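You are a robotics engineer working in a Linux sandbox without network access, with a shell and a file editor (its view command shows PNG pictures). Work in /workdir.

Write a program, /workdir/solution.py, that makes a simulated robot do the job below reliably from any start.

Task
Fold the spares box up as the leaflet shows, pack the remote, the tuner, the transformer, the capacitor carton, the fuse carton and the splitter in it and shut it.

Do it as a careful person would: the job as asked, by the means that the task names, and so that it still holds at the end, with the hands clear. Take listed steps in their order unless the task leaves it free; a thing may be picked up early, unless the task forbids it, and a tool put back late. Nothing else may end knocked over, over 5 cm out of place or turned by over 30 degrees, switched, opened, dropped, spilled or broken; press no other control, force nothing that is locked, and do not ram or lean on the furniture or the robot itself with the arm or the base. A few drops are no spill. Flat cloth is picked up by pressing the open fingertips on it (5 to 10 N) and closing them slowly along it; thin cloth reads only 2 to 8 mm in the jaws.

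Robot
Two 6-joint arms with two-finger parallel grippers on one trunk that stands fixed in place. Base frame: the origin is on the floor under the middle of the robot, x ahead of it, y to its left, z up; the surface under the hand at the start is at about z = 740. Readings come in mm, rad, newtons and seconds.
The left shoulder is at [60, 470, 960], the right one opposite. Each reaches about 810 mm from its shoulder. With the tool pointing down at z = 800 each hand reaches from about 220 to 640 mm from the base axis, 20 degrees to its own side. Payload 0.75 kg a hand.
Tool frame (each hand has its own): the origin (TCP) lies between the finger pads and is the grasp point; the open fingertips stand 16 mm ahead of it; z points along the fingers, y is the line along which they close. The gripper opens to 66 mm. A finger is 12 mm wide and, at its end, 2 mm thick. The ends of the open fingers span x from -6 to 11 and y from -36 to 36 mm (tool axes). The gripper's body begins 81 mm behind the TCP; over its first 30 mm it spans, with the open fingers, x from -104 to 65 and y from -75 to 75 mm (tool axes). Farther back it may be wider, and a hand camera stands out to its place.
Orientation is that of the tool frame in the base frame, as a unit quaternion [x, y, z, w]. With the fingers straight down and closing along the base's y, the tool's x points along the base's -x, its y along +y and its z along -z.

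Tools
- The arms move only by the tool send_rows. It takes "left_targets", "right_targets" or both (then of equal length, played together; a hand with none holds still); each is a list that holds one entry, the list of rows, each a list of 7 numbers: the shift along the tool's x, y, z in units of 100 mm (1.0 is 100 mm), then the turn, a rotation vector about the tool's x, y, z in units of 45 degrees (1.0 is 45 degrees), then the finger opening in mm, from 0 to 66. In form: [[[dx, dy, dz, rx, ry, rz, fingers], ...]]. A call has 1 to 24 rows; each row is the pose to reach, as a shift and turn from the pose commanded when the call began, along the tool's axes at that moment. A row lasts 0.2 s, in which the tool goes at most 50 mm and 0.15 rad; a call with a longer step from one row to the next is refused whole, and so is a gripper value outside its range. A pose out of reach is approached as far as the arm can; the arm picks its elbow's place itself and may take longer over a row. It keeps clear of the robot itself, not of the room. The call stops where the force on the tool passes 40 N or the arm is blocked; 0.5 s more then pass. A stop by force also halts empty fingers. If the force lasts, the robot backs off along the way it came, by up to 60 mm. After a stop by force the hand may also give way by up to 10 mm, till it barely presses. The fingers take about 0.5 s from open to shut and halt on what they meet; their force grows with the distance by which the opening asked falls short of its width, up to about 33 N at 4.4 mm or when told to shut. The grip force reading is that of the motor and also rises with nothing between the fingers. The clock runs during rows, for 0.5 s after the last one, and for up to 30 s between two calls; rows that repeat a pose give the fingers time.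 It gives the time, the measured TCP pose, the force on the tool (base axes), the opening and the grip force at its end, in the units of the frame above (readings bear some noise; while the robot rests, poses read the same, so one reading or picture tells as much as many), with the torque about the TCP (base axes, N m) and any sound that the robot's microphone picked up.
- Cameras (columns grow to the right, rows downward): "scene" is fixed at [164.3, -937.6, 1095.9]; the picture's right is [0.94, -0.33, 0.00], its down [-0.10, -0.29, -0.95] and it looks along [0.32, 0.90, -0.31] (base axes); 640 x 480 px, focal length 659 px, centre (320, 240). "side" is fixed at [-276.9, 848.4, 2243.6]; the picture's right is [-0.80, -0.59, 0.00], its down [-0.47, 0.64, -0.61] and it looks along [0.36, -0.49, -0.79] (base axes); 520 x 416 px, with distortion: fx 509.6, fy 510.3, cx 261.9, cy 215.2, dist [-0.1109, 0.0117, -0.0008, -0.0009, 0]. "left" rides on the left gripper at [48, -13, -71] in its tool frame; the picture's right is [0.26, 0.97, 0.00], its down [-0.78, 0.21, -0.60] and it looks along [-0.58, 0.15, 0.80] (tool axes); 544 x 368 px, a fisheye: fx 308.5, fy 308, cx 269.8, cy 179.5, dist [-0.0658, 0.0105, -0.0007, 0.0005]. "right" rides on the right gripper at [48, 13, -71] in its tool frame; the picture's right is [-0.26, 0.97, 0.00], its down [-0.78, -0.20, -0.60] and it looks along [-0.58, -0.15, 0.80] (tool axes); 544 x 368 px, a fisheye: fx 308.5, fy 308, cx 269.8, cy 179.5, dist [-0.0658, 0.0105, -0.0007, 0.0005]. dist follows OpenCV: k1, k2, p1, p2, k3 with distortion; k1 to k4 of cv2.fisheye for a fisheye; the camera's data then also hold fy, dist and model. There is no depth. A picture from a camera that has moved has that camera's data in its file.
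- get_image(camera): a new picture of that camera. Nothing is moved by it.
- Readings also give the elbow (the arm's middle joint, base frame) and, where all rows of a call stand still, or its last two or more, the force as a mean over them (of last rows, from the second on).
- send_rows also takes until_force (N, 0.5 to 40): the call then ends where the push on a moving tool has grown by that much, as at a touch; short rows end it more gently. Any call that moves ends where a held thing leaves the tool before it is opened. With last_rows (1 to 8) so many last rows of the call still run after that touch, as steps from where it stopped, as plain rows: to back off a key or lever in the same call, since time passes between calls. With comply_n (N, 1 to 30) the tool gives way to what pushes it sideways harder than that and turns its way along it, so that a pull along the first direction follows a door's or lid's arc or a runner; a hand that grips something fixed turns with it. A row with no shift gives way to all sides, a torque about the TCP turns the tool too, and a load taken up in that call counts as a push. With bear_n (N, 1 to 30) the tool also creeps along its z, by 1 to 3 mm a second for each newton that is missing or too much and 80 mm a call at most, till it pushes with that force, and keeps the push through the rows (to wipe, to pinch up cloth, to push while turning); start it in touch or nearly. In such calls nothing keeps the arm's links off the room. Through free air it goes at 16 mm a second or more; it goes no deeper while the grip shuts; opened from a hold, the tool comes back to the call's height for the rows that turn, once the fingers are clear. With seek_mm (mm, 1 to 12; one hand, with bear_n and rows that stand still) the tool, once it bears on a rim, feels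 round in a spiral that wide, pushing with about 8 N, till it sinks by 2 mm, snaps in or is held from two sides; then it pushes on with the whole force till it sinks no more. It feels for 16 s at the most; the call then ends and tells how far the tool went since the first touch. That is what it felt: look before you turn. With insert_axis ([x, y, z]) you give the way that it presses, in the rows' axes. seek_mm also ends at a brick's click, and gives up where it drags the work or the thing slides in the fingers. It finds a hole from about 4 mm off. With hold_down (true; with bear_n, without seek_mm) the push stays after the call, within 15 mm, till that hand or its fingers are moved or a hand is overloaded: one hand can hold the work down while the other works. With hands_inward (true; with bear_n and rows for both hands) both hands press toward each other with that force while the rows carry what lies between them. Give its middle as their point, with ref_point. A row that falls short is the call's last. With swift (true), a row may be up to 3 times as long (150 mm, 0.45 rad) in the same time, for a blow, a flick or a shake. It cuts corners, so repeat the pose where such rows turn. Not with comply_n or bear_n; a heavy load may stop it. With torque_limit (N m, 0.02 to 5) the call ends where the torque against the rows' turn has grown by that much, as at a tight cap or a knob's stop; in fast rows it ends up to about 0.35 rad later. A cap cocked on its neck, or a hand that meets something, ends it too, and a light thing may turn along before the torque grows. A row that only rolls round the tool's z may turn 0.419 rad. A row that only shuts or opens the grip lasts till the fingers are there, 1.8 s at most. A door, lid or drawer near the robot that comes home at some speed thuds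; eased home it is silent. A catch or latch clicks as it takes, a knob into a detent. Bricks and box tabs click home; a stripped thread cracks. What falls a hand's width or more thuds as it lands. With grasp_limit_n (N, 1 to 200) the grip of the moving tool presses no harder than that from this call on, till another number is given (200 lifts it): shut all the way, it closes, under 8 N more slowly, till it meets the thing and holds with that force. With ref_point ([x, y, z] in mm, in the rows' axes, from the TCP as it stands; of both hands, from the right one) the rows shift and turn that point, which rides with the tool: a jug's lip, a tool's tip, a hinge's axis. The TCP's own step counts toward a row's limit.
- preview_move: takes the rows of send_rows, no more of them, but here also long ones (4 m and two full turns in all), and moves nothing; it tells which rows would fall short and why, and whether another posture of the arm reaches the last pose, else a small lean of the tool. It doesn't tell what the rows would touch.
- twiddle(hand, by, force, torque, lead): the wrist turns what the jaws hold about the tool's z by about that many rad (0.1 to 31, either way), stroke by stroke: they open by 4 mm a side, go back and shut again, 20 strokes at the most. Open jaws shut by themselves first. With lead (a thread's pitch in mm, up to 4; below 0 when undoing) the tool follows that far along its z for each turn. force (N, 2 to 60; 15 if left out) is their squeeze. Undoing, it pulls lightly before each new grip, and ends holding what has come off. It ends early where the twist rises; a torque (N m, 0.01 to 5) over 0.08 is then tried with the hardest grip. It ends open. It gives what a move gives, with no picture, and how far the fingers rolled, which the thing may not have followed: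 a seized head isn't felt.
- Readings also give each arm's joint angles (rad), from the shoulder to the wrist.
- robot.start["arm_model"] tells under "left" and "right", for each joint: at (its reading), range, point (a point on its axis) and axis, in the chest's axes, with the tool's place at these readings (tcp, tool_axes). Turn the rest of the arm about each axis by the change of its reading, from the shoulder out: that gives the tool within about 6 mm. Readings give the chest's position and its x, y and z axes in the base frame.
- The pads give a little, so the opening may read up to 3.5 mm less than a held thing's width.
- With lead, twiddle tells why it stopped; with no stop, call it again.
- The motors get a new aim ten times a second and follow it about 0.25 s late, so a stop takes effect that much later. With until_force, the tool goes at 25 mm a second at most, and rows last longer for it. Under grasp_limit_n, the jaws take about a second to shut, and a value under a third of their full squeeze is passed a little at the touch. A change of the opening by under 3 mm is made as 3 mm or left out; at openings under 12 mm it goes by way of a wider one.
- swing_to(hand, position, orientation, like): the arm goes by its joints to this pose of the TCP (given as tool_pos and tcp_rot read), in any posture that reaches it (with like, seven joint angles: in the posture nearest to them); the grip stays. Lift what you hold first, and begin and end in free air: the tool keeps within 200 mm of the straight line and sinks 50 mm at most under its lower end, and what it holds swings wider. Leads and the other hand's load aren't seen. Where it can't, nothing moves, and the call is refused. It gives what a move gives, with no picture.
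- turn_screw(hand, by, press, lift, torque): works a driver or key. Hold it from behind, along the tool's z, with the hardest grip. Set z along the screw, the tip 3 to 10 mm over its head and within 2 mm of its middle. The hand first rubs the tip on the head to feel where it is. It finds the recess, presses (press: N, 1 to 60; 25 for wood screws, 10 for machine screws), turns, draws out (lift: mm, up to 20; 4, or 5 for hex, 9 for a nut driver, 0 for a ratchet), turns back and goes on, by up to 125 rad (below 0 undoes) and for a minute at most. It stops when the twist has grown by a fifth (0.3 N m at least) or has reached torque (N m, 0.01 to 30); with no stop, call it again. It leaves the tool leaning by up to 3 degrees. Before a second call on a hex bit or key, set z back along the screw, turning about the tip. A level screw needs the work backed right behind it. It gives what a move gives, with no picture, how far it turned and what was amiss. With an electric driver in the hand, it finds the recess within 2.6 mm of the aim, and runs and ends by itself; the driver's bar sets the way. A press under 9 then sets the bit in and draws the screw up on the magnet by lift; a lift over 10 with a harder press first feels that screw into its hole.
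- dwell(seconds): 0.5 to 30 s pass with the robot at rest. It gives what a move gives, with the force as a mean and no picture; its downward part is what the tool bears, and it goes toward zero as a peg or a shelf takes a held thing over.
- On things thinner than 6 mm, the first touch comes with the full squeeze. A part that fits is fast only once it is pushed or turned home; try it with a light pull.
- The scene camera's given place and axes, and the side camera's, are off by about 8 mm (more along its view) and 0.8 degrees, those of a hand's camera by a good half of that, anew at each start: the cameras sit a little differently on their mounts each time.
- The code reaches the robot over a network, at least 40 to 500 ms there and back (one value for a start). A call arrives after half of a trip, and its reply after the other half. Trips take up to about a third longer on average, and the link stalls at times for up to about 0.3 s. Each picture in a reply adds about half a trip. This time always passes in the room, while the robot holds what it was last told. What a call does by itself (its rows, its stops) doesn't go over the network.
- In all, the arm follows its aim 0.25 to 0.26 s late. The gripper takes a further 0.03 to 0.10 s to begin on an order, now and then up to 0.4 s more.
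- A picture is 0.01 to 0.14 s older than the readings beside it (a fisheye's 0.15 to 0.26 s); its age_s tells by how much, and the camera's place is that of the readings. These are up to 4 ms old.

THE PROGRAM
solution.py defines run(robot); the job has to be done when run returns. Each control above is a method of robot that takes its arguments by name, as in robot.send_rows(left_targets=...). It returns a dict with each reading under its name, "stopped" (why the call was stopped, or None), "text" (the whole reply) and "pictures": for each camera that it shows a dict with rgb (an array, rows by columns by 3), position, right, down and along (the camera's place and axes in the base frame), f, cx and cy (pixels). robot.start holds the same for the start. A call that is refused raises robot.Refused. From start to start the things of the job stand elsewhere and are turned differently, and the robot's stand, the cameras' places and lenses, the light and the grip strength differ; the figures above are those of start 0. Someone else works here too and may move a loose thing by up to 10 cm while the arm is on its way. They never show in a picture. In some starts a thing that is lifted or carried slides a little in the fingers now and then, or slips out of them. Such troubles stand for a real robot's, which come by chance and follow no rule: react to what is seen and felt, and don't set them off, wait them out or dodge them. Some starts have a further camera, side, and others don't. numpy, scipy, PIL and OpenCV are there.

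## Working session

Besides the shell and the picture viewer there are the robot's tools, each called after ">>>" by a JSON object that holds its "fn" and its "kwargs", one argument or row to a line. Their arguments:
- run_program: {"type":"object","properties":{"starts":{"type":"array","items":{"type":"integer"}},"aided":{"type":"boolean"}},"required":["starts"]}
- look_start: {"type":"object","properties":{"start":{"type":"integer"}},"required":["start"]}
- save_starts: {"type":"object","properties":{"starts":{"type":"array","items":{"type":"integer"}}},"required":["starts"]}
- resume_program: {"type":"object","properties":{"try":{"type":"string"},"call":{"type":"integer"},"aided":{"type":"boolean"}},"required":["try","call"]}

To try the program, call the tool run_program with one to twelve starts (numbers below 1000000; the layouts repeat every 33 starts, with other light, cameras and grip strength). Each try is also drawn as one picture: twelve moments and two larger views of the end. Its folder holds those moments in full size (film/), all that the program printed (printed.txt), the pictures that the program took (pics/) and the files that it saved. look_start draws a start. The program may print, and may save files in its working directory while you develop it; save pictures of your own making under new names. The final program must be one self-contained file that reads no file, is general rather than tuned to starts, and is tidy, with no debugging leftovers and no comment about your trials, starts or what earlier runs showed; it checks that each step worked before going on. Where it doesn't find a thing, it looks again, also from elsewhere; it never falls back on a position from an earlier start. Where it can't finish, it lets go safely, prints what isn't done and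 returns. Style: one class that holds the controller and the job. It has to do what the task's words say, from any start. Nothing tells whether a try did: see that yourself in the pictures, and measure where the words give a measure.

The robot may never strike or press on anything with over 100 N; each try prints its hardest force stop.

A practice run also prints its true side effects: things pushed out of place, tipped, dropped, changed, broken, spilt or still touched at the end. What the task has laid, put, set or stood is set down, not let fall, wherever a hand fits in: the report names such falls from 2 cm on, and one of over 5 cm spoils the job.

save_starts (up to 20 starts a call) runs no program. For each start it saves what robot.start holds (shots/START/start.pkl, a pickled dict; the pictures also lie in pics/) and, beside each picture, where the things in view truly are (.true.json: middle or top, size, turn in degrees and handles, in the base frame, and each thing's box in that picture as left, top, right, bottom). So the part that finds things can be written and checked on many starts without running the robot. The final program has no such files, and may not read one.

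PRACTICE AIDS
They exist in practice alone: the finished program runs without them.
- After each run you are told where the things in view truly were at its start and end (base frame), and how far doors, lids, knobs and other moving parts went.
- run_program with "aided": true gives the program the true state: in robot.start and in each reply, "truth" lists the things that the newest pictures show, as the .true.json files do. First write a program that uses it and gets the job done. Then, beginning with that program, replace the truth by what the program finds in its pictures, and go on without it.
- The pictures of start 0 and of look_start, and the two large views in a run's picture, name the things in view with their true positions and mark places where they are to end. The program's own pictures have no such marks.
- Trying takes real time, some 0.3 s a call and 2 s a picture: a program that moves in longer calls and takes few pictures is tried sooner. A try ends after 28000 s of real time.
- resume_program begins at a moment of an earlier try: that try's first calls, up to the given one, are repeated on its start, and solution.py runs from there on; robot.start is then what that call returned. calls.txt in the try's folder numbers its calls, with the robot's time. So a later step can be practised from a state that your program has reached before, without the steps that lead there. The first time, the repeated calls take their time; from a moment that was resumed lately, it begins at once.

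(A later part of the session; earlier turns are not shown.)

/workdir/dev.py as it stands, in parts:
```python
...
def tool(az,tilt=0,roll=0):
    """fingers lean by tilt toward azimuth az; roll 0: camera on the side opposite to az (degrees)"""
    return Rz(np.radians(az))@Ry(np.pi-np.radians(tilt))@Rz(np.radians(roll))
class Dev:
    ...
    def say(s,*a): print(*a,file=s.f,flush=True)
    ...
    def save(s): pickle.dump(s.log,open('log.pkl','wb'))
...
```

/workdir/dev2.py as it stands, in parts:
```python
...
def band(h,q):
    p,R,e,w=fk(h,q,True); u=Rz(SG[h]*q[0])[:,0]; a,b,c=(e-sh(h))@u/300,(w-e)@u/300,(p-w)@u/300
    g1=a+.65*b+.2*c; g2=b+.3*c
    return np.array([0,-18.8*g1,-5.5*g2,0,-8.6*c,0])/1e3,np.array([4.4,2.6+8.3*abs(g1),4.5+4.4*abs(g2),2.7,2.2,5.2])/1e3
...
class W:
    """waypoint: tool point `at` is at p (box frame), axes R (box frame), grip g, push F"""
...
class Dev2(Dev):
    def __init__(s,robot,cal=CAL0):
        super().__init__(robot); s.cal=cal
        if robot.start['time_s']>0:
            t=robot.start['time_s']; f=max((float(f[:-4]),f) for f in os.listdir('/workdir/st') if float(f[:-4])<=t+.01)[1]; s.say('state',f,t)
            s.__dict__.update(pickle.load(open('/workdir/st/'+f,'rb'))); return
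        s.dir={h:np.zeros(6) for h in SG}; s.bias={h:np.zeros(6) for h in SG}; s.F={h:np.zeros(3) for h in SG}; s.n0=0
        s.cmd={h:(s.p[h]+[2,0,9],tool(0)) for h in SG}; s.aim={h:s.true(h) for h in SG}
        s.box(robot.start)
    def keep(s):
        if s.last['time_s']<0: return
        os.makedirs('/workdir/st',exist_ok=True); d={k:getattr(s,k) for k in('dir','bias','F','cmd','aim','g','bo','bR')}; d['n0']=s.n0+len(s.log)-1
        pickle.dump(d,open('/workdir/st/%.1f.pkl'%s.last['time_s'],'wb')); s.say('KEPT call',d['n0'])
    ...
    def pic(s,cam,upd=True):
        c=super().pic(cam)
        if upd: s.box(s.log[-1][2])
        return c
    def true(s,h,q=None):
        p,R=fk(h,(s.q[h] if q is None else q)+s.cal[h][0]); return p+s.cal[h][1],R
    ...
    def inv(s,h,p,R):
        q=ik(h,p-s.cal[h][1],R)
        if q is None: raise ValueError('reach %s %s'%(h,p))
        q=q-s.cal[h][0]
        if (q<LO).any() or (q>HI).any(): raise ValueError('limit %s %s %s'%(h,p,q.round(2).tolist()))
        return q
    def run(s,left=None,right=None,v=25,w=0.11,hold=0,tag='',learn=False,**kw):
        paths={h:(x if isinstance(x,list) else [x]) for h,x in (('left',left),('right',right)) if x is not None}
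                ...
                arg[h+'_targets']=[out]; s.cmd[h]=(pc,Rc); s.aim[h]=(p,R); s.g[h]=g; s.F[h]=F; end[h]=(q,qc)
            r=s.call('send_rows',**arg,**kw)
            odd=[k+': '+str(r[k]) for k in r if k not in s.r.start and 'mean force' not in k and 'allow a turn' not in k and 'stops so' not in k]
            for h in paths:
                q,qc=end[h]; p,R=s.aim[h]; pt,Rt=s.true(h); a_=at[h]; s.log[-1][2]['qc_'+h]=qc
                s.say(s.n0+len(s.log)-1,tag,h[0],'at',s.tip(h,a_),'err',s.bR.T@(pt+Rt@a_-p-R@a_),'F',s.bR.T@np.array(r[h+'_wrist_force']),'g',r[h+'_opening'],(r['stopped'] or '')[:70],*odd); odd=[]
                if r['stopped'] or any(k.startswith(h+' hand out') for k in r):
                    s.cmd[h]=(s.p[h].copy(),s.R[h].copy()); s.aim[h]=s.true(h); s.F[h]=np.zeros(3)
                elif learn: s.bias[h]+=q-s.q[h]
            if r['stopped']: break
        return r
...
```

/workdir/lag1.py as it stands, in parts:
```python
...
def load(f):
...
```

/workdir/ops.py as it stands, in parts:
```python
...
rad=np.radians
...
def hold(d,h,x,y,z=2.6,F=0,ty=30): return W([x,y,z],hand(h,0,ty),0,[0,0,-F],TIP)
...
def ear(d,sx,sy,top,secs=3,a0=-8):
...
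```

```bash
cd /workdir; cat dev.py kin.py cam.py dry.py lg mont.py; ls st runs
```

```text
import numpy as np, pickle, time, os, sys
from scipy.spatial.transform import Rotation as Ro
from kin import *
np.set_printoptions(precision=1,suppress=True,linewidth=200)
def rv(R): return Ro.from_matrix(R).as_rotvec()
def mat(v): return Ro.from_rotvec(v).as_matrix()
def unit(v): v=np.asarray(v,float); return v/np.linalg.norm(v)
def tool(az,tilt=0,roll=0):
    """fingers lean by tilt toward azimuth az; roll 0: camera on the side opposite to az (degrees)"""
    return Rz(np.radians(az))@Ry(np.pi-np.radians(tilt))@Rz(np.radians(roll))
class Dev:
    def __init__(s,robot):
        s.r=robot; s.log=[('start',{},robot.start)]; s.f=open('log.txt','w'); s.take(robot.start)
        s.cmd={h:(s.p[h].copy(),s.R[h].copy()) for h in SG}; s.g={h:(66 if robot.start[h+'_opening']>64 else robot.start[h+'_opening']) for h in SG}
        s.truth={}
    def say(s,*a): print(*a,file=s.f,flush=True)
    def take(s,r):
        if 'left_tool_pos' in r:
            s.last=r
            s.q={h:q6(r[h+'_joint angles']) for h in SG}
            s.p={h:np.array(r[h+'_tool_pos']) for h in SG}; s.R={h:Ro.from_quat(r[h+'_tcp_rot']).as_matrix() for h in SG}
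    def call(s,name,**kw):
        r=getattr(s.r,name)(**kw); s.take(r)
        s.log.append((name,kw,r)); return r
    def save(s): pickle.dump(s.log,open('log.pkl','wb'))
    def pic(s,cam):
        r=s.call('get_image',camera=cam); r['pictures'][cam]['q']=s.q.copy()
        for t in r.get('truth',[]): s.truth[t['name']]=t
        s.say(len(s.log)-1,'pic',cam,s.angles(r)); return r['pictures'][cam]
    def angles(s,r):
        o=''
        for t in r.get('truth',[]):
            if 'now' in t and t['name'].startswith('spares'): o+=' %s=%.0f'%(''.join(w[0] if w!='wall' else 'W' for w in t['name'].split()[2:]),t['now'])
            if t['name']=='spares box': o+=' box=%s,%s,%s'%(t['centre'],t['yaw'],t['tilt'])
        return o
    def go(s,paths,v=30,w=0.14,hold=0,tag='',**kw):
        """paths: hand -> list of (p,R[,grip]); the same number of points for both hands"""
        n=len(next(iter(paths.values()))); rows={h:[] for h in paths}; cur={h:(*s.cmd[h],s.g[h]) for h in paths}
        for i in range(n):
            nx={}
            for h in paths:
                e=paths[h][i]; nx[h]=(cur[h][0] if e[0] is None else np.array(e[0],float),cur[h][1] if e[1] is None else e[1],e[2] if len(e)>2 else cur[h][2])
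            k=max(1,int(np.ceil(max(max(np.linalg.norm(nx[h][0]-cur[h][0])/v,np.linalg.norm(rv(cur[h][1].T@nx[h][1]))/w) for h in paths)-1e-6)))
            for h in paths:
                d=rv(cur[h][1].T@nx[h][1])
                for j in range(1,k+1): rows[h].append((cur[h][0]+(nx[h][0]-cur[h][0])*j/k,cur[h][1]@mat(d*j/k),nx[h][2]))
            cur=nx
        for h in paths: rows[h]+=[rows[h][-1]]*hold
        N=len(rows[h])
        for a in range(0,N,24):
            arg={}
            for h in paths:
                p0,R0=s.cmd[h]
                arg[h+'_targets']=[[[*map(float,R0.T@(p-p0)/100),*map(float,rv(R0.T@R)/(np.pi/4)),float(g)] for p,R,g in rows[h][a:a+24]]]
            r=s.call('send_rows',**arg,**kw)
            odd=[k+': '+str(r[k]) for k in r if k not in s.r.start and 'mean force' not in k and 'allow a turn' not in k]
            for h in paths:
                p,R,g=rows[h][a:a+24][-1]; s.g[h]=g
                s.cmd[h]=(p,R)
                s.say(len(s.log)-1,tag,h[0],'t=%.1f'%r['time_s'],'p',s.p[h],'err',s.p[h]-p,np.degrees(rv(s.R[h]@R.T)),'F',np.array(r[h+'_wrist_force']),'g',r[h+'_opening'],r['stopped'] or '',*odd)
                if r['stopped'] or any(k.startswith(h+' hand out') for k in r) or 'bear_n' in kw or 'comply_n' in kw: s.cmd[h]=(s.p[h].copy(),s.R[h].copy())
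            if r['stopped']: break
        return r
    def to(s,h,p=None,R=None,g=None,**kw): return s.go({h:[(p,R,s.g[h] if g is None else g)]},**kw)
import numpy as np
from scipy.spatial.transform import Rotation as Ro
L1=np.hypot(300,60); A1=np.arctan2(60,300); L2=300.0; L3=199.6
SG={'left':-1.0,'right':1.0}
LO=np.array([-3.054,-1.815,0.035,-3.054,-1.8326,-3.054]); HI=np.array([3.054,1.2217,3.1067,3.054,2.199,3.054])
def Rz(a): c,s=np.cos(a),np.sin(a); return np.array([[c,-s,0],[s,c,0],[0,0,1.]])
def Ry(a): c,s=np.cos(a),np.sin(a); return np.array([[c,0,s],[0,1.,0],[-s,0,c]])
def Rx(a): c,s=np.cos(a),np.sin(a); return np.array([[1.,0,0],[0,c,-s],[0,s,c]])
def sh(h): return np.array([60.,-470*SG[h],960.])
def q6(q): return np.array([q[0],q[1],q[3],q[4],q[5],q[6]])
def fk(h,q,full=False):
    s=SG[h]; R=Rz(s*q[0]); e=sh(h)+R@Ry(q[1]+A1)@[0,0,L1]
    R=R@Ry(q[1]+q[2]); w=e+R@[0,0,L2]
    R=R@Rz(s*q[3])@Ry(q[4])@Rz(s*q[5]); p=w+R@[0,0,L3]
    return (p,R,e,w) if full else (p,R)
def ik(h,p,R):
    s=SG[h]; w=p-R[:,2]*L3-sh(h); az=np.arctan2(w[1],w[0]); r=np.hypot(w[0],w[1]); d=np.hypot(r,w[2])
    c=(d*d-L1*L1-L2*L2)/(2*L1*L2)
    if abs(c)>1: return None
    b=np.arccos(c); a=np.arctan2(r,w[2])-np.arctan2(L2*np.sin(b),L1+L2*np.cos(b))
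    q1=a-A1; q2=b+A1
    M=(Rz(az)@Ry(q1+q2)).T@R
    q4=np.arccos(np.clip(M[2,2],-1,1)); q3=np.arctan2(M[1,2],M[0,2]); q5=np.arctan2(M[2,1],-M[2,0])
    return np.array([s*az,q1,q2,s*q3,q4,s*q5])
if __name__=='__main__':
    import pickle
    np.set_printoptions(precision=3,suppress=True,linewidth=200)
    for n in range(0,33,4):
        s=pickle.load(open(f'shots/{n}/start.pkl','rb'))
        for h in SG:
            q=q6(s[h+'_joint angles']); p,R=fk(h,q); Rm=Ro.from_quat(s[h+'_tcp_rot']).as_matrix()
            c=s['pictures'][h]; C=np.c_[c['right'],c['down'],c['along']]
            print(n,h,p-s[h+'_tool_pos'],Ro.from_matrix(R.T@Rm).as_rotvec(),ik(h,p,R)-q,Rm.T@(c['position']-s[h+'_tool_pos']),Rm.T@c['along'],c['f'],c['cx'],c['cy'],c['rgb'].shape)
import numpy as np, cv2
def camR(c): return np.c_[c['right'],c['down'],c['along']]
def proj(c,P,pos=None,R=None):
    pos=c['position'] if pos is None else pos; R=camR(c) if R is None else R
    X=(np.asarray(P,float)-pos)@R; fy=c.get('fy',c['f']); m=c.get('model')
    if m=='fisheye':
        r=np.hypot(X[...,0],X[...,1])+1e-9; t=np.arctan2(r,X[...,2]); k=c['dist']; t2=t*t
        s=t*(1+t2*(k[0]+t2*(k[1]+t2*(k[2]+t2*k[3]))))/r; x,y=X[...,0]*s,X[...,1]*s
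    else:
        z=np.maximum(X[...,2],1e-3); x,y=X[...,0]/z,X[...,1]/z
        if m:
            k1,k2,p1,p2,k3=c['dist']; r2=np.minimum(x*x+y*y,1.5); s=1+r2*(k1+r2*(k2+r2*k3))
            x,y=x*s+2*p1*x*y+p2*(r2+2*x*x),y*s+p1*(r2+2*y*y)+2*p2*x*y
    return np.stack([c['cx']+c['f']*x,c['cy']+fy*y],-1)
def rect(c,org,yaw,x0,x1,y0,y1,k=2,z=742.6,pos=None,R=None):
    xs,ys=np.meshgrid(np.arange(x0,x1,1/k),np.arange(y1,y0,-1/k)); a=np.radians(yaw)
    P=np.stack([org[0]+xs*np.cos(a)-ys*np.sin(a),org[1]+xs*np.sin(a)+ys*np.cos(a),xs*0+z],-1)
    u=proj(c,P,pos,R).astype(np.float32)
    return cv2.remap(c['rgb'][...,::-1].copy(),u[...,0],u[...,1],cv2.INTER_CUBIC)
# kinematic dry run: checks reach/limits/row sizes with a perfect robot
import pickle,sys,os,copy
from dev2 import *
import dev2
class Fake:
    Refused=RuntimeError
    def __init__(s,n,t=None):
        s.start=pickle.load(open(f'/workdir/shots/{n}/start.pkl','rb'))
        import top; s.start['truth']=list(top.truth(n).values()); s.s=dict(s.start); s.c={h:(np.array(s.s[h+'_tool_pos'])+[2,0,9],tool(0)) for h in SG}; s.t=0
        if t: s.start['time_s']=t; s.c=pickle.load(open('/workdir/st/%.1f.pkl'%t,'rb'))['cmd']; s.s['truth']=[]
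    def send_rows(s,**kw):
        for h in SG:
            if h+'_targets' in kw:
                p0,R0=s.c[h]; pp,Rp=p0,R0
                for r in kw[h+'_targets'][0]:
                    p,R=p0+R0@r[:3]*100,R0@mat(np.array(r[3:6])*np.pi/4)
                    assert np.linalg.norm(p-pp)<50 and np.linalg.norm(rv(Rp.T@R))<.15,'step'; pp,Rp=p,R
                s.c[h]=(p,R); q=ik(h,p,R); q=q-band(h,q)[0]; p,R=fk(h,q); n=len(kw[h+'_targets'][0])
                s.s[h+'_tool_pos']=p; s.s[h+'_tcp_rot']=Ro.from_matrix(R).as_quat(); s.s[h+'_joint angles']=np.insert(q,2,0)
        s.t+=n*.2+1; s.s['time_s']=-1
        return dict(s.s)
    def get_image(s,camera): s.t+=2; return {'pictures':{camera:dict(s.start['pictures'][camera])},'stopped':None}
    def dwell(s,seconds): s.t+=seconds; return dict(s.s)
dev2.Dev2.ang=lambda s,n:0
f=Fake(int(sys.argv[1]),float(sys.argv[2]) if len(sys.argv)>2 else None); os.chdir('/tmp'); import solution; solution.run(f); print('dry ok, s:',f.t)
#!/bin/bash
d=$(ls -d runs/${1:-*}* | tail -1); [ -z "$1" ] && d=$(ls -d runs/* | tail -1); cut -c1-${W:-190} $d/log.txt | sed -E 's/ [a-zW]+=-?0\b//g' | sed 's/\[ */[/g; s/  */ /g; s/\.0,/,/g'
import sys,cv2,numpy as np,glob,os
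def mont(files,out,cols=4,w=480):
    ims=[]
    for f in files:
        i=cv2.imread(f); h=int(w*0.72); k=min(w/i.shape[1],h/i.shape[0]); i=cv2.resize(i,None,fx=k,fy=k,interpolation=cv2.INTER_AREA if k<1 else cv2.INTER_CUBIC)
        c=np.zeros((h,w,3),np.uint8); c[:i.shape[0],:i.shape[1]]=i[:h,:w]; cv2.putText(c,os.path.basename(f)[:-4],(3,15),0,0.5,(0,255,255),1); ims.append(c)
    while len(ims)%cols: ims.append(ims[0]*0)
    cv2.imwrite(out,np.vstack([np.hstack(ims[i:i+cols]) for i in range(0,len(ims),cols)]))
if __name__=='__main__':
    run=sorted(glob.glob('runs/%s*'%sys.argv[1]))[-1] if sys.argv[1]!='last' else sorted(glob.glob('runs/*'))[-1]
    pat=sys.argv[2] if len(sys.argv)>2 else '*'
    cols=int(sys.argv[3]) if len(sys.argv)>3 else 4; w=int(sys.argv[4]) if len(sys.argv)>4 else 400
    fs=sum([sorted(f for f in glob.glob(run+'/pics/'+p+'.png') if '/000_' not in f) for p in pat.split(',')],[])
    mont(fs,'v/m.png',cols,w)
runs:
003_start9
004_start0
005_start0
006_start0
006_start9
007_start0
008_start0
009_start0
010_start0
011_start0
012_start0
013_start0
014_start0
015_start0
016_start0
017_start0
018_start0
019_start0
020_start0
021_start0

st:
10.6.pkl
123.2.pkl
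162.6.pkl
30.6.pkl
49.4.pkl
74.4.pkl
99.1.pkl
```

```bash
cd /workdir; rm -f st/162.6.pkl; python3 dry.py 0 123.2 2>&1 | tail -40
```

```text
dry ok, s: 127.39999999999999
```

>>> {"fn": "resume_program", "kwargs": {
  "try": "runs/021_start0",
  "call": 56,
  "aided": true
}}

```text
start 0: the program ran to its end; ended at 231 s after 54 calls; force stops 0; side effects: none; picture: runs/022_start0/film.png
truly, at the start (base frame, mm): spares box middle [394.0, -49.0, 741.0], turned -6.0 degrees; remote middle [394.0, 402.0, 749.0], turned -175.0 degrees; spares box inside top [394.0, -47.0, 743.0], turned -6.0 degrees; tuner middle [415.0, -426.0, 748.0], turned -163.0 degrees; transformer middle [597.0, 379.0, 756.0], turned -124.0 degrees; capacitor carton middle [445.0, -330.0, 755.0], turned 98.0 degrees; fuse carton middle [555.0, -458.0, 751.0], turned -68.0 degrees; splitter middle [327.0, -318.0, 750.0], turned 14.0 degrees; spares box inner wall middle [376.0, -218.0, 741.0], turned to 0.0 degrees (shut 90.0, open 0.0); spares box wall top middle [379.0, -191.0, 741.0], turned to -0.0 degrees (shut 90.0, open 0.0); spares box back wall middle [406.0, 66.0, 741.0], turned to -0.0 degrees (shut 90.0, open 0.0); spares box left back ear middle [266.0, 80.0, 741.0], turned to 0.0 degrees (shut 90.0, open 0.0); spares box front wall middle [382.0, -164.0, 741.0], turned to -0.0 degrees (shut 90.0, open 0.0); reflector screen middle [470.0, -563.0, 785.0], turned -90.0 degrees; spares box left side middle [254.0, -34.0, 741.0], turned to 0.0 degrees (shut 90.0, open 0.0); spares box right front ear middle [522.0, -180.0, 741.0], turned to -0.0 degrees (shut 90.0, open 0.0)
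truly, at the end (base frame, mm): spares box middle [404.0, -47.0, 741.0], turned -8.0 degrees; remote middle [394.0, 402.0, 749.0], turned -175.0 degrees; spares box inside top [404.0, -45.0, 743.0], turned -8.0 degrees; tuner middle [415.0, -426.0, 748.0], turned -163.0 degrees; transformer middle [597.0, 379.0, 756.0], turned -124.0 degrees; capacitor carton middle [445.0, -330.0, 755.0], turned 98.0 degrees; fuse carton middle [555.0, -458.0, 751.0], turned -68.0 degrees; splitter middle [327.0, -318.0, 750.0], turned 14.0 degrees; spares box right back ear middle [511.0, 27.0, 771.0], turned to 90.4 degrees (shut 90.0, open 0.0); spares box left front ear middle [299.0, -123.0, 772.0], turned to 87.7 degrees (shut 90.0, open 0.0); spares box front wall middle [388.0, -162.0, 742.0], turned to 0.1 degrees (shut 90.0, open 0.0); spares box back wall middle [420.0, 68.0, 742.0], turned to 0.0 degrees (shut 90.0, open 0.0); spares box wall top middle [384.0, -189.0, 742.0], turned to -0.0 degrees (shut 90.0, open 0.0); spares box inner wall middle [381.0, -215.0, 742.0], turned to -0.0 degrees (shut 90.0, open 0.0); spares box right front ear middle [485.0, -148.0, 772.0], turned to 87.6 degrees (shut 90.0, open 0.0); spares box right side middle [525.0, -64.0, 765.0], turned to 76.0 degrees (shut 90.0, open 0.0)
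truly, parts that move: spares box inner wall turns from 90 (shut) to 0 (open) degrees: 0 at the start, 0 to 0 on the way, -0 at the end; spares box wall top turns from 90 (shut) to 0 (open) degrees: -0 at the start, -0 to -0 on the way, -0 at the end; spares box back wall turns from 90 (shut) to 0 (open) degrees: -0 at the start, -0 to 0.1 on the way, 0 at the end; spares box left back ear turns from 90 (shut) to 0 (open) degrees: 0 at the start, -7.1 to 160.8 on the way, 94.1 at the end; spares box front wall turns from 90 (shut) to 0 (open) degrees: -0 at the start, -0 to 0.3 on the way, 0.1 at the end; spares box left side turns from 90 (shut) to 0 (open) degrees: 0 at the start, 0 to 137.9 on the way, 76.1 at the end; spares box right front ear turns from 90 (shut) to 0 (open) degrees: -0 at the start, -1 to 149.7 on the way, 87.6 at the end; spares box right side turns from 90 (shut) to 0 (open) degrees: 80.7 at the start, 76 to 80.7 on the way, 76 at the end
```

```bash
cd /workdir; W=170 ./lg | grep -E "pic|fold|ear|KEPT|stop|reach"; python3 mont.py last '*scene' 4 400
```

```text
6 pic scene box=[412, -55, 741.0],-8,0 lbe=-1 llw=1 ls=82 rs=80
KEPT call 62
66 ear r at [-79.5 -122.7 20.1] err [1.8 -4.9 -1. ] F [-2. -1.7 0.9] g 65.9 
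11 pic scene box=[412, -56, 741.0],-8,0 lfe=47 rbe=-1 rs=80 ls=81
68 ear r at [-94.5 -54.6 15.8] err [0.2 -6.9 -2. ] F [-1.3 -2.6 1.2] g 65.9 
13 pic scene box=[413, -56, 741.0],-8,0 lfe=151 ls=78 rbe=-1 rs=80
15 pic scene box=[413, -56, 741.0],-8,0 lfe=151 ls=78 rbe=-1 rs=80
18 pic scene box=[409, -52, 741.0],-8,0 lfe=88 rbe=-1 rs=80 ls=78
78 ear r at [80.4 -115.5 22. ] err [-0.9 2.4 0.9] F [3.3 1.3 -2.3] g 65.9 
23 pic scene box=[409, -52, 741.0],-8,0 rfe=53 lbe=-1 ls=78 lfe=88
80 ear r at [89.3 -32. 22.6] err [-5.4 15.7 4.8] F [-2.1 -2.1 1.7] g 65.9 
25 pic scene box=[409, -52, 741.0],-8,0 rfe=149 rs=77 lbe=-1 ls=78 rbe=-1
27 pic scene box=[409, -52, 741.0],-8,0 rfe=150 rs=77 lbe=-1 ls=78 rbe=-1
30 pic scene box=[404, -47, 741.0],-8,0 rfe=88 lbe=-1 ls=78 rs=77
KEPT call 86
90 ear l at [-83.8 114.1 20.7] err [-0.3 -1.9 -0.4] F [-3.8 2.2 0.6] g 65.9 
35 pic scene box=[405, -46, 741.0],-8,0 lbe=56 rfe=88 lfe=88 rs=77
92 ear l at [-101.1 47.1 18.7] err [-5.1 -3.3 0.9] F [-2.6 3.8 1.1] g 65.9 
37 pic scene box=[405, -46, 741.0],-8,0 lbe=160 ls=76 rfe=88 lfe=88
39 pic scene box=[405, -46, 741.0],-8,0 lbe=161 ls=76 rfe=88 lfe=88
42 pic scene box=[404, -47, 741.0],-8,0 lbe=94 rfe=88 lfe=88 ls=76
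102 ear l at [82.4 112.8 22.3] err [-1.2 -3.2 1.2] F [4.6 -1.9 -1.7] g 65.9 
47 pic scene box=[405, -44, 741.0],-8,0 rbe=62 lfe=88 rfe=88 ls=76
104 ear l at [97.9 50. 20. ] err [1.9 -0.4 2.2] F [-3.4 4.1 1.4] g 65.9 
49 pic scene box=[405, -44, 741.0],-8,0 rbe=155 lfe=88 rs=76 rfe=88
51 pic scene box=[406, -44, 741.0],-8,0 rbe=155 rs=76 lfe=88 rfe=88
54 pic scene box=[404, -47, 741.0],-8,0 rbe=90 lfe=88 rfe=88 rs=76
KEPT call 110
```

View /workdir/runs/022_start0/film.png

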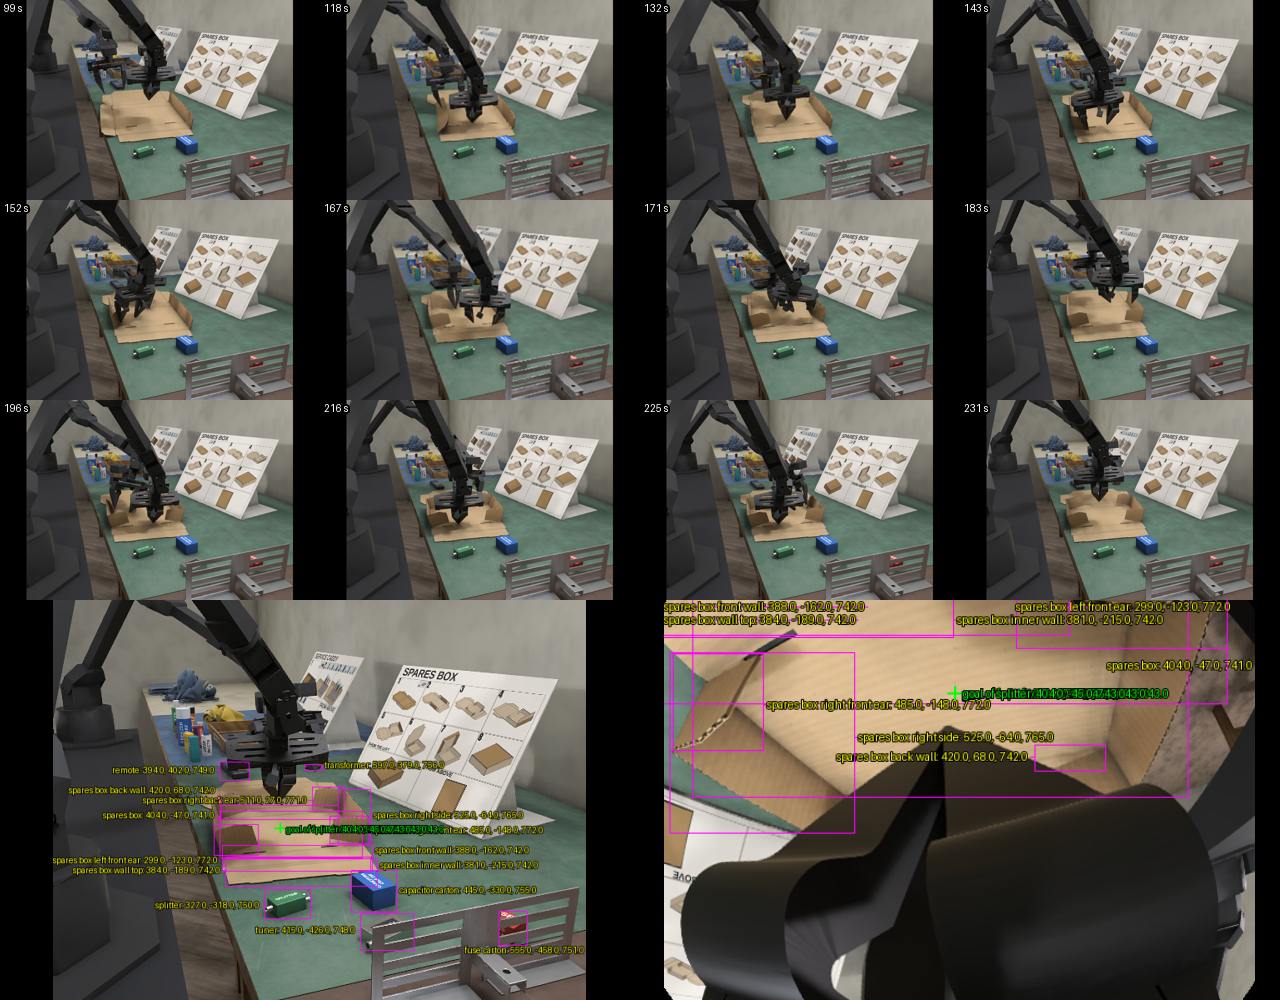

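```bash
cd /workdir
ls st; cat >> ops.py <<'E'
def scoop(d,N=10,top=60,ty=25):
    R=Rx(rad(ty))@tool(0); a=(9.3,-33,16); H=np.array([0,-91.6,1.3])
    def lift(psi,r=99,z=0,n=N,fz=0):
        T=Rx(-rad(psi)); return W(H+T@[0,-r,z-1.3],R,66,T@[0,n,-fz],a)
    hd=lambda z,F=0:hold(d,'left',0,20,z,F)
    d.run(left=hd(80),right=lift(0,107,80,0)); d.run(left=hd(15),right=lift(0,107,15,0),learn=True)
    d.run(left=hd(2.6,22),right=lift(0,106,0,0,4),v=5,tag='down')
    d.run(right=[lift(0,n=0,fz=4),lift(0,fz=4)],v=4,tag='engage')
    d.run(right=[lift(p) for p in (0,2,4,7,10,15,20)],v=10,tag='up'); d.pic('scene',False)
    d.run(right=[lift(20,n=3),lift(30,92,n=2),lift(45,88,n=1),lift(top,85,n=0)],v=10,tag='up'); d.pic('scene',False)
    d.run(right=[lift(45,88,n=0),lift(30,92,n=0),lift(25,125,n=0),W([0,-210,110],R,66,at=a)],v=15); d.pic('scene')
E
cat > solution.py <<'E'
import sys; sys.path.insert(0,'/workdir')
from ops import *
def run(robot):
    d=Dev2(robot)
    try: job(d)
    finally: d.save()
def job(d):
    scoop(d); d.keep()
E
python3 dry.py 0 $(ls st | sed 's/.pkl//' | sort -n | tail -1)
```

```text
10.6.pkl
123.2.pkl
133.7.pkl
182.2.pkl
230.5.pkl
30.6.pkl
49.4.pkl
74.4.pkl
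99.1.pkl
dry ok, s: 23.4
```

>>> {"fn": "resume_program", "kwargs": {
  "try": "runs/022_start0",
  "call": 110,
  "aided": true
}}

```text
start 0: the program ran to its end; ended at 249 s after 10 calls; force stops 0; side effects: spares box is still touched; picture: runs/023_start0/film.png
truly, at the start (base frame, mm): spares box middle [394.0, -49.0, 741.0], turned -6.0 degrees; remote middle [394.0, 402.0, 749.0], turned -175.0 degrees; spares box inside top [394.0, -47.0, 743.0], turned -6.0 degrees; tuner middle [415.0, -426.0, 748.0], turned -163.0 degrees; transformer middle [597.0, 379.0, 756.0], turned -124.0 degrees; capacitor carton middle [445.0, -330.0, 755.0], turned 98.0 degrees; fuse carton middle [555.0, -458.0, 751.0], turned -68.0 degrees; splitter middle [327.0, -318.0, 750.0], turned 14.0 degrees; spares box inner wall middle [376.0, -218.0, 741.0], turned to 0.0 degrees (shut 90.0, open 0.0); spares box wall top middle [379.0, -191.0, 741.0], turned to -0.0 degrees (shut 90.0, open 0.0); spares box back wall middle [406.0, 66.0, 741.0], turned to -0.0 degrees (shut 90.0, open 0.0); spares box left back ear middle [266.0, 80.0, 741.0], turned to 0.0 degrees (shut 90.0, open 0.0); spares box front wall middle [382.0, -164.0, 741.0], turned to -0.0 degrees (shut 90.0, open 0.0); reflector screen middle [470.0, -563.0, 785.0], turned -90.0 degrees; spares box left side middle [254.0, -34.0, 741.0], turned to 0.0 degrees (shut 90.0, open 0.0); spares box right front ear middle [522.0, -180.0, 741.0], turned to -0.0 degrees (shut 90.0, open 0.0)
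truly, at the end (base frame, mm): spares box middle [403.0, -49.0, 741.0], turned -8.0 degrees; remote middle [394.0, 402.0, 749.0], turned -175.0 degrees; spares box inside top [403.0, -48.0, 743.0], turned -8.0 degrees; tuner middle [415.0, -426.0, 748.0], turned -163.0 degrees; transformer middle [597.0, 379.0, 756.0], turned -124.0 degrees; capacitor carton middle [445.0, -330.0, 755.0], turned 98.0 degrees; fuse carton middle [555.0, -458.0, 751.0], turned -68.0 degrees; splitter middle [327.0, -318.0, 750.0], turned 14.0 degrees; spares box back wall middle [419.0, 65.0, 741.0], turned to 0.1 degrees (shut 90.0, open 0.0); spares box right side middle [524.0, -66.0, 765.0], turned to 77.1 degrees (shut 90.0, open 0.0); spares box right back ear middle [512.0, 32.0, 771.0], turned to 73.5 degrees (shut 90.0, open 0.0); spares box front wall middle [387.0, -164.0, 742.0], turned to 0.2 degrees (shut 90.0, open 0.0); spares box left back ear middle [320.0, 50.0, 771.0], turned to 93.8 degrees (shut 90.0, open 0.0); spares box right front ear middle [483.0, -151.0, 771.0], turned to 87.4 degrees (shut 90.0, open 0.0); spares box left side middle [282.0, -32.0, 765.0], turned to 76.8 degrees (shut 90.0, open 0.0); spares box inner wall middle [379.0, -218.0, 743.0], turned to 1.0 degrees (shut 90.0, open 0.0)
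truly, parts that move: spares box inner wall turns from 90 (shut) to 0 (open) degrees: 0 at the start, 0 to 1 on the way, 1 at the end; spares box wall top turns from 90 (shut) to 0 (open) degrees: -0 at the start, -0 to 0.9 on the way, 0.9 at the end; spares box back wall turns from 90 (shut) to 0 (open) degrees: -0 at the start, -0 to 0.1 on the way, 0.1 at the end; spares box left back ear turns from 90 (shut) to 0 (open) degrees: 0 at the start, -0.7 to 160.4 on the way, 93.8 at the end; spares box front wall turns from 90 (shut) to 0 (open) degrees: -0 at the start, -0 to 0.2 on the way, 0.2 at the end; spares box left side turns from 90 (shut) to 0 (open) degrees: 0 at the start, 0 to 81.6 on the way, 76.8 at the end; spares box right front ear turns from 90 (shut) to 0 (open) degrees: -0 at the start, -0.9 to 149.6 on the way, 87.4 at the end; spares box left front ear turns from 90 (shut) to 0 (open) degrees: -0.7 at the start, -0.7 to 151 on the way, 87.7 at the end
```

```bash
cd /workdir; W=170 ./lg; python3 mont.py last '*scene' 3 500
```

```text
state 182.2.pkl 230.4
87 l at [78.1 59.5 79.7] err [78.1 39.5 -0.3] F [-5.6 3.1 -0.2] g 0.0 
87 r at [-25.3 -188. 87.7] err [-25.3 10.6 7.7] F [2.6 1.9 -0.8] g 65.9 
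88 l at [76.1 57. 16. ] err [76.1 37. 1. ] F [-2.4 0.6 2.2] g 0.0 
88 r at [-22.5 -192.7 24.1] err [-22.5 5.9 9.1] F [-0.1 -0. 0.4] g 65.9 
89 down l at [7.6 5.4 1.1] err [7.6 -14.6 -1.5] F [-4.8 7.9 20.8] g 0.0 
89 down r at [10.1 -204.8 0.3] err [10.1 -7.2 0.3] F [-1.5 -1.7 7.8] g 65.6 
90 engage r at [9.5 -201.8 0.4] err [9.5 -11.2 0.4] F [-0.6 -11.8 13.4] g 65.9 
91 up r at [-10.1 -170.7 33.7] err [-10.1 14.4 -0.2] F [0.6 0.4 -2.4] g 65.9 
6 pic scene box=[403, -49, 741.0],-8,0 Wt=1 iW=1 rs=77 lfe=88 rfe=87 rbe=74
93 up r at [-24.6 -121.8 70.3] err [-24.6 13.5 -4. ] F [-1.3 -1.1 0. ] g 65.9 
8 pic scene box=[403, -49, 741.0],-8,0 lfe=88 Wt=1 rs=77 iW=1 rbe=74 rfe=87
95 r at [-1.3 -186.1 111.7] err [-1.3 23.9 1.7] F [-0.2 -0.1 -1.8] g 65.9 
10 pic scene box=[403, -49, 741.0],-8,0 rs=77 rbe=74 lbe=94 rfe=87 ls=77 iW=1
KEPT call 96
```

```bash
cd /workdir; sed -i 's/<=t+.01)/<=t+.6)/' dev2.py; rm st/24*.pkl; ls st
```

```text
10.6.pkl
123.2.pkl
133.7.pkl
182.2.pkl
230.5.pkl
30.6.pkl
49.4.pkl
74.4.pkl
99.1.pkl
```

>>> {"fn": "resume_program", "kwargs": {
  "try": "runs/022_start0",
  "call": 110,
  "aided": true
}}

```text
start 0: the program ran to its end; ended at 249 s after 10 calls; force stops 0; side effects: spares box is still touched; picture: runs/024_start0/film.png
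truly, at the start (base frame, mm): spares box middle [394.0, -49.0, 741.0], turned -6.0 degrees; remote middle [394.0, 402.0, 749.0], turned -175.0 degrees; spares box inside top [394.0, -47.0, 743.0], turned -6.0 degrees; tuner middle [415.0, -426.0, 748.0], turned -163.0 degrees; transformer middle [597.0, 379.0, 756.0], turned -124.0 degrees; capacitor carton middle [445.0, -330.0, 755.0], turned 98.0 degrees; fuse carton middle [555.0, -458.0, 751.0], turned -68.0 degrees; splitter middle [327.0, -318.0, 750.0], turned 14.0 degrees; spares box inner wall middle [376.0, -218.0, 741.0], turned to 0.0 degrees (shut 90.0, open 0.0); spares box wall top middle [379.0, -191.0, 741.0], turned to -0.0 degrees (shut 90.0, open 0.0); spares box back wall middle [406.0, 66.0, 741.0], turned to -0.0 degrees (shut 90.0, open 0.0); spares box left back ear middle [266.0, 80.0, 741.0], turned to 0.0 degrees (shut 90.0, open 0.0); spares box front wall middle [382.0, -164.0, 741.0], turned to -0.0 degrees (shut 90.0, open 0.0); reflector screen middle [470.0, -563.0, 785.0], turned -90.0 degrees; spares box left side middle [254.0, -34.0, 741.0], turned to 0.0 degrees (shut 90.0, open 0.0); spares box right front ear middle [522.0, -180.0, 741.0], turned to -0.0 degrees (shut 90.0, open 0.0)
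truly, at the end (base frame, mm): spares box middle [403.0, -49.0, 741.0], turned -8.0 degrees; remote middle [394.0, 402.0, 749.0], turned -175.0 degrees; spares box inside top [403.0, -47.0, 743.0], turned -8.0 degrees; tuner middle [415.0, -426.0, 748.0], turned -163.0 degrees; transformer middle [597.0, 379.0, 756.0], turned -124.0 degrees; capacitor carton middle [445.0, -330.0, 755.0], turned 98.0 degrees; fuse carton middle [555.0, -458.0, 751.0], turned -68.0 degrees; splitter middle [327.0, -318.0, 750.0], turned 14.0 degrees; spares box back wall middle [420.0, 66.0, 741.0], turned to 0.1 degrees (shut 90.0, open 0.0); spares box left back ear middle [321.0, 50.0, 771.0], turned to 93.8 degrees (shut 90.0, open 0.0); spares box right back ear middle [511.0, 25.0, 771.0], turned to 90.0 degrees (shut 90.0, open 0.0); spares box left side middle [282.0, -31.0, 765.0], turned to 76.8 degrees (shut 90.0, open 0.0); spares box right side middle [524.0, -66.0, 765.0], turned to 75.8 degrees (shut 90.0, open 0.0); spares box inner wall middle [379.0, -217.0, 742.0], turned to 0.8 degrees (shut 90.0, open 0.0); spares box front wall middle [387.0, -163.0, 741.0], turned to -0.0 degrees (shut 90.0, open 0.0); spares box wall top middle [383.0, -190.0, 742.0], turned to 0.6 degrees (shut 90.0, open 0.0)
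truly, parts that move: spares box inner wall turns from 90 (shut) to 0 (open) degrees: 0 at the start, -0.1 to 0.8 on the way, 0.8 at the end; spares box wall top turns from 90 (shut) to 0 (open) degrees: -0 at the start, -0.1 to 0.6 on the way, 0.6 at the end; spares box back wall turns from 90 (shut) to 0 (open) degrees: -0 at the start, -0 to 0.1 on the way, 0.1 at the end; spares box left back ear turns from 90 (shut) to 0 (open) degrees: 0 at the start, 0 to 93.8 on the way, 93.8 at the end; spares box front wall turns from 90 (shut) to 0 (open) degrees: -0 at the start, -0 to 0.1 on the way, -0 at the end; spares box left side turns from 90 (shut) to 0 (open) degrees: 0 at the start, 0 to 76.8 on the way, 76.8 at the end; spares box right front ear turns from 90 (shut) to 0 (open) degrees: -0 at the start, -0 to 87.5 on the way, 87.4 at the end; spares box right back ear turns from 90 (shut) to 0 (open) degrees: 90 at the start, 90 to 90 on the way, 90 at the end
```

```bash
cd /workdir; W=170 ./lg; python3 mont.py last '*scene' 3 500
```

```text
state 230.5.pkl 230.4
111 l at [0. 20. 79.9] err [0. -0. -0.1] F [-4.8 3. -0.2] g 0.0 
111 r at [10.9 -211.1 75.6] err [10.9 -12.5 -4.4] F [2.5 1.7 -1. ] g 65.9 
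112 l at [0.4 19. 17.5] err [0.4 -1. 2.5] F [-0.4 -0.6 1.6] g 0.0 
112 r at [9.8 -203.2 11.8] err [9.8 -4.6 -3.2] F [0.1 0. 0.5] g 65.9 
113 down l at [-3.9 22.1 1. ] err [-3.9 2.1 -1.6] F [-7.1 8.9 26.8] g 0.0 
113 down r at [-2.1 -197.6 0.1] err [-2.1 -0. 0.1] F [-7.2 -11.2 19.9] g 65.9 
114 engage r at [-2.7 -187.2 0.5] err [-2.7 3.4 0.5] F [-2. -8. 7.] g 65.9 
115 up r at [-9.3 -174.3 35.9] err [-9.3 10.7 1.9] F [1. 0.8 -2.1] g 65.9 
6 pic scene box=[403, -48, 741.0],-8,0 Wt=1 iW=1 lbe=94 rbe=90 lfe=88 rfe=87
117 up r at [-2.7 -143.1 74.4] err [-2.7 -7.9 0.1] F [-0.6 -1.6 0. ] g 65.9 
8 pic scene box=[403, -49, 741.0],-8,0 Wt=1 lbe=94 iW=1 rbe=90 rfe=87 ls=77
119 r at [-0.1 -221.1 107.7] err [-0.1 -11.1 -2.3] F [0.5 0.5 -1.5] g 65.9 
10 pic scene box=[403, -49, 741.0],-8,0 lbe=94 rbe=90 ls=77 rs=76 iW=1 Wt=1
KEPT call 120
```

```bash
cd /workdir; cat > qerr.py <<'E'
import pickle,sys,glob
from dev2 import *
run=sorted(glob.glob('runs/%s*'%sys.argv[1]))[-1]; h=sys.argv[2]
L=pickle.load(open(run+'/log.pkl','rb'))
np.set_printoptions(precision=2)
for i,(n,kw,r) in enumerate(L):
    if 'qc_'+h in r:
        q=q6(r[h+'_joint angles']); c,hw=band(h,q)
        print(i,q,'lag',((r['qc_'+h]-q)*1e3).round(),'c',(c*1e3).round(),'hw',(hw*1e3).round(),len(kw[h+'_targets'][0]))
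E
python3 qerr.py 024 right; python3 -c "
import pickle;print(pickle.load(open('st/230.5.pkl','rb'))['bias']['right']*1e3)"
```

```text
1 [0.45 0.24 2.1  0.59 0.56 0.17] lag [  24.  -40.  -29. -106.   37.  159.] c [  0. -18.  -4.   0.  -2.   0.] hw [ 4. 10.  8.  3.  2.  5.] 15
2 [ 0.45  0.42  2.11  0.83  0.43 -0.1 ] lag [  24.  -28.  -13. -143.   16.  186.] c [  0. -19.  -3.   0.  -2.   0.] hw [ 4. 11.  7.  3.  2.  5.] 3
3 [ 0.46  0.45  2.12  0.92  0.42 -0.2 ] lag [  35.  -24.  -20. -139.   -2.  184.] c [  0. -19.  -3.   0.  -2.   0.] hw [ 4. 11.  7.  3.  2.  5.] 4
4 [ 0.49  0.46  2.1   0.92  0.41 -0.17] lag [  57.  -27.  -32. -139.   11.  194.] c [  0. -19.  -3.   0.  -2.   0.] hw [ 4. 11.  7.  3.  2.  5.] 3
5 [0.53 0.36 2.09 0.78 0.47 0.  ] lag [  26.  -42.  -37. -137.   26.  189.] c [  0. -19.  -4.   0.  -2.   0.] hw [ 4. 11.  8.  3.  2.  5.] 7
7 [0.6  0.33 1.97 0.56 0.55 0.34] lag [ 26.  -8. -57. -98.  37. 145.] c [  0. -20.  -4.   0.  -2.   0.] hw [ 4. 11.  8.  3.  2.  5.] 9
9 [0.43 0.14 2.12 0.55 0.66 0.21] lag [ 28. -35. -48. -92.  31. 147.] c [  0. -17.  -5.   0.  -2.   0.] hw [ 4. 10.  8.  3.  2.  5.] 11
[  13.81475187   -3.69588925  -37.58737051 -182.72608515   13.35674771
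  221.48610642]
```

```bash
cd /workdir; python3 -c "
import pickle,os,numpy as np
for f in sorted(os.listdir('st'),key=lambda f:float(f[:-4])):
    b=pickle.load(open('st/'+f,'rb'))['bias'];print(f,(b['left']*1e3).round(),(b['right']*1e3).round())"; for r in 019 020 021 022; do W=250 ./lg $r | grep -iE "stop|reach|block|meet"; done; python3 qerr.py 022 right | cut -c1-75
```

```text
10.6.pkl [ -1.  12.  -3.   2. -11.   0.] [-3. -6. -0. -4.  7. 13.]
30.6.pkl [-7. 11. -9.  0. -3.  4.] [-2.  3. -7.  2.  4. -1.]
49.4.pkl [  1.  15. -12.   3.   2.   3.] [-1.  2. -5. -1.  1.  6.]
74.4.pkl [-3.  6. -1.  0. -6.  6.] [-1.  2. -3.  4.  3. -4.]
99.1.pkl [ -6.  12. -11.  -9.   6.  17.] [-5. -3. -3. -8. -1. 14.]
123.2.pkl [-5. 12. -3. -4. -9.  3.] [-0.  0. -8. -7.  7. 12.]
133.7.pkl [-0.  7. -3. -6. -6.  8.] [-5. -3. -3. -5.  6. 10.]
182.2.pkl [-1. 11. -5.  8. -8. -6.] [ -1.  -3.  -6. -13.   4.  17.]
230.5.pkl [ 0.  9. -4.  2. -6.  4.] [  14.   -4.  -38. -183.   13.  221.]
248.6.pkl [-2. 15. -7.  4. -1.  4.] [  29.  -20.  -17. -145.   20.  191.]
1 [ 0.75  0.55  1.56  0.25  0.78 -0.79] lag [  2.  -9. -22.  -1.  11.  11.]
2 [ 0.76  0.67  1.58  0.29  0.64 -0.84] lag [ -0. -14.   0.  -3.   2.   4.]
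3 [ 0.75  0.69  1.6   0.31  0.61 -0.87] lag [ -1.   0.  -1. -15.   0.  16.]
4 [ 0.76  0.69  1.6   0.33  0.64 -1.03] lag [  8. -23.  -1.   4.  10.  -3.]
5 [ 0.77  0.54  1.57  0.29  0.81 -0.97] lag [  1. -32. -25.  -3.  11.   8.]
7 [ 0.78  0.12  2.35  0.69  0.29 -1.26] lag [  9. -34.   8.  -9.  -7.  17.]
8 [ 0.78  0.34  2.37  1.47  0.15 -2.07] lag [ -6. -15. -10. -75.  -4.  75.]
10 [ 0.65  0.43  2.1   0.79  0.4  -1.69] lag [-10. -10. -19. -12.  13.  20.
12 [ 0.76  0.68  1.65  0.62  0.81 -1.75] lag [  4. -12. -13.  -0.   6.   8.
16 [ 0.64  0.37  1.91  0.57  0.7  -1.54] lag [ -4. -33. -19.  -9.  11.  21.
19 [ 0.34  0.54  1.67  0.7   0.79 -1.5 ] lag [ -4. -11. -21.  -1.   5.  14.
20 [ 0.34  0.68  1.7   0.82  0.67 -1.66] lag [  4. -14.  -2. -11.   0.  12.
22 [ 0.5   0.54  1.95  1.09  0.38 -1.65] lag [  9. -37.  -2. -24.  -2.  44.
24 [ 0.74  0.65  1.78  0.92  0.01 -0.95] lag [   11.    -9.   -44. -1274.  
28 [ 0.58  0.38  1.99  0.98  0.29 -1.35] lag [  21.  -36.  -41. -257.    9.
31 [ 0.6   0.44  1.85  0.82  0.54 -1.48] lag [  22.   -6.  -51. -110.   20.
32 [ 0.6   0.6   1.86  1.04  0.43 -1.73] lag [  18.  -14.  -39. -142.    5.
33 [ 0.62  0.62  1.83  0.92  0.42 -1.59] lag [  17.   18.  -24. -130.    2.
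41 [ 0.62  0.44  1.82  0.68  0.53 -1.3 ] lag [  16.  -25.  -56. -105.   33.
43 [ 0.71  0.35  1.98  0.76  0.44 -1.31] lag [  20.  -25.  -43. -126.   29.
44 [ 0.71  0.53  1.98  1.08  0.34 -1.67] lag [  18.  -13.  -41. -180.    9.
45 [ 0.71  0.56  1.98  1.12  0.34 -1.73] lag [  20.   13.  -26. -210.   -1.
53 [ 0.71  0.35  1.98  0.72  0.44 -1.28] lag [  15.  -25.  -61. -136.   35.
```

```bash
cd /workdir; python3 - <<'E'
s=open('dev2.py').read()
s=s.replace("s.__dict__.update(pickle.load(open('/workdir/st/'+f,'rb'))); return","""s.__dict__.update(pickle.load(open('/workdir/st/'+f,'rb')))
            for h in SG:
                if s.bias[h].any() and s.last['time_s']>0 and hasattr(robot,'swing_to'):
                    c,hw=band(h,s.q[h]); s.cmd[h]=fk(h,s.q[h]+c+hw*s.dir[h]); s.aim[h]=s.true(h); s.bias[h]=np.zeros(6)
            return""")
s=s.replace("elif learn: s.bias[h]+=q-s.q[h]","elif learn: s.cmd[h]=fk(h,s.q[h]+qc-q)")
s=s.replace("        return q\n    def run","        if q[4]<.2: s.say('SINGULAR',h,q.round(2).tolist())\n        return q\n    def run")
open('dev2.py','w').write(s)
E
rm st/248*; python3 dry.py 0 230.5; grep SING /tmp/log.txt | head
```

```text
dry ok, s: 23.4
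```

>>> {"fn": "resume_program", "kwargs": {
  "try": "runs/022_start0",
  "call": 110,
  "aided": true
}}

```text
start 0: the program ran to its end; ended at 250 s after 10 calls; force stops 0; side effects: spares box is still touched; picture: runs/025_start0/film.png
truly, at the start (base frame, mm): spares box middle [394.0, -49.0, 741.0], turned -6.0 degrees; remote middle [394.0, 402.0, 749.0], turned -175.0 degrees; spares box inside top [394.0, -47.0, 743.0], turned -6.0 degrees; tuner middle [415.0, -426.0, 748.0], turned -163.0 degrees; transformer middle [597.0, 379.0, 756.0], turned -124.0 degrees; capacitor carton middle [445.0, -330.0, 755.0], turned 98.0 degrees; fuse carton middle [555.0, -458.0, 751.0], turned -68.0 degrees; splitter middle [327.0, -318.0, 750.0], turned 14.0 degrees; spares box inner wall middle [376.0, -218.0, 741.0], turned to 0.0 degrees (shut 90.0, open 0.0); spares box wall top middle [379.0, -191.0, 741.0], turned to -0.0 degrees (shut 90.0, open 0.0); spares box back wall middle [406.0, 66.0, 741.0], turned to -0.0 degrees (shut 90.0, open 0.0); spares box left back ear middle [266.0, 80.0, 741.0], turned to 0.0 degrees (shut 90.0, open 0.0); spares box front wall middle [382.0, -164.0, 741.0], turned to -0.0 degrees (shut 90.0, open 0.0); reflector screen middle [470.0, -563.0, 785.0], turned -90.0 degrees; spares box left side middle [254.0, -34.0, 741.0], turned to 0.0 degrees (shut 90.0, open 0.0); spares box right front ear middle [522.0, -180.0, 741.0], turned to -0.0 degrees (shut 90.0, open 0.0)
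truly, at the end (base frame, mm): spares box middle [403.0, -49.0, 741.0], turned -8.0 degrees; remote middle [394.0, 402.0, 749.0], turned -175.0 degrees; spares box inside top [403.0, -47.0, 743.0], turned -8.0 degrees; tuner middle [415.0, -426.0, 748.0], turned -163.0 degrees; transformer middle [597.0, 379.0, 756.0], turned -124.0 degrees; capacitor carton middle [445.0, -330.0, 755.0], turned 98.0 degrees; fuse carton middle [555.0, -458.0, 751.0], turned -68.0 degrees; splitter middle [327.0, -318.0, 750.0], turned 14.0 degrees; spares box back wall middle [419.0, 66.0, 741.0], turned to 0.1 degrees (shut 90.0, open 0.0); spares box left back ear middle [320.0, 50.0, 771.0], turned to 93.8 degrees (shut 90.0, open 0.0); spares box right back ear middle [511.0, 25.0, 771.0], turned to 90.0 degrees (shut 90.0, open 0.0); spares box left side middle [282.0, -32.0, 765.0], turned to 76.8 degrees (shut 90.0, open 0.0); spares box right side middle [524.0, -66.0, 765.0], turned to 75.8 degrees (shut 90.0, open 0.0); spares box inner wall middle [379.0, -217.0, 742.0], turned to 0.3 degrees (shut 90.0, open 0.0); spares box front wall middle [387.0, -164.0, 742.0], turned to 0.2 degrees (shut 90.0, open 0.0); spares box wall top middle [383.0, -191.0, 742.0], turned to 0.3 degrees (shut 90.0, open 0.0)
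truly, parts that move: spares box inner wall turns from 90 (shut) to 0 (open) degrees: 0 at the start, 0 to 0.3 on the way, 0.3 at the end; spares box wall top turns from 90 (shut) to 0 (open) degrees: -0 at the start, -0 to 0.3 on the way, 0.3 at the end; spares box back wall turns from 90 (shut) to 0 (open) degrees: -0 at the start, -0 to 0.1 on the way, 0.1 at the end; spares box left back ear turns from 90 (shut) to 0 (open) degrees: 0 at the start, 0 to 93.8 on the way, 93.8 at the end; spares box front wall turns from 90 (shut) to 0 (open) degrees: -0 at the start, -0 to 0.3 on the way, 0.2 at the end; spares box left side turns from 90 (shut) to 0 (open) degrees: 0 at the start, 0 to 76.8 on the way, 76.8 at the end; spares box right front ear turns from 90 (shut) to 0 (open) degrees: -0 at the start, -0 to 87.5 on the way, 87.4 at the end; spares box right back ear turns from 90 (shut) to 0 (open) degrees: 90 at the start, 90 to 90 on the way, 90 at the end
```

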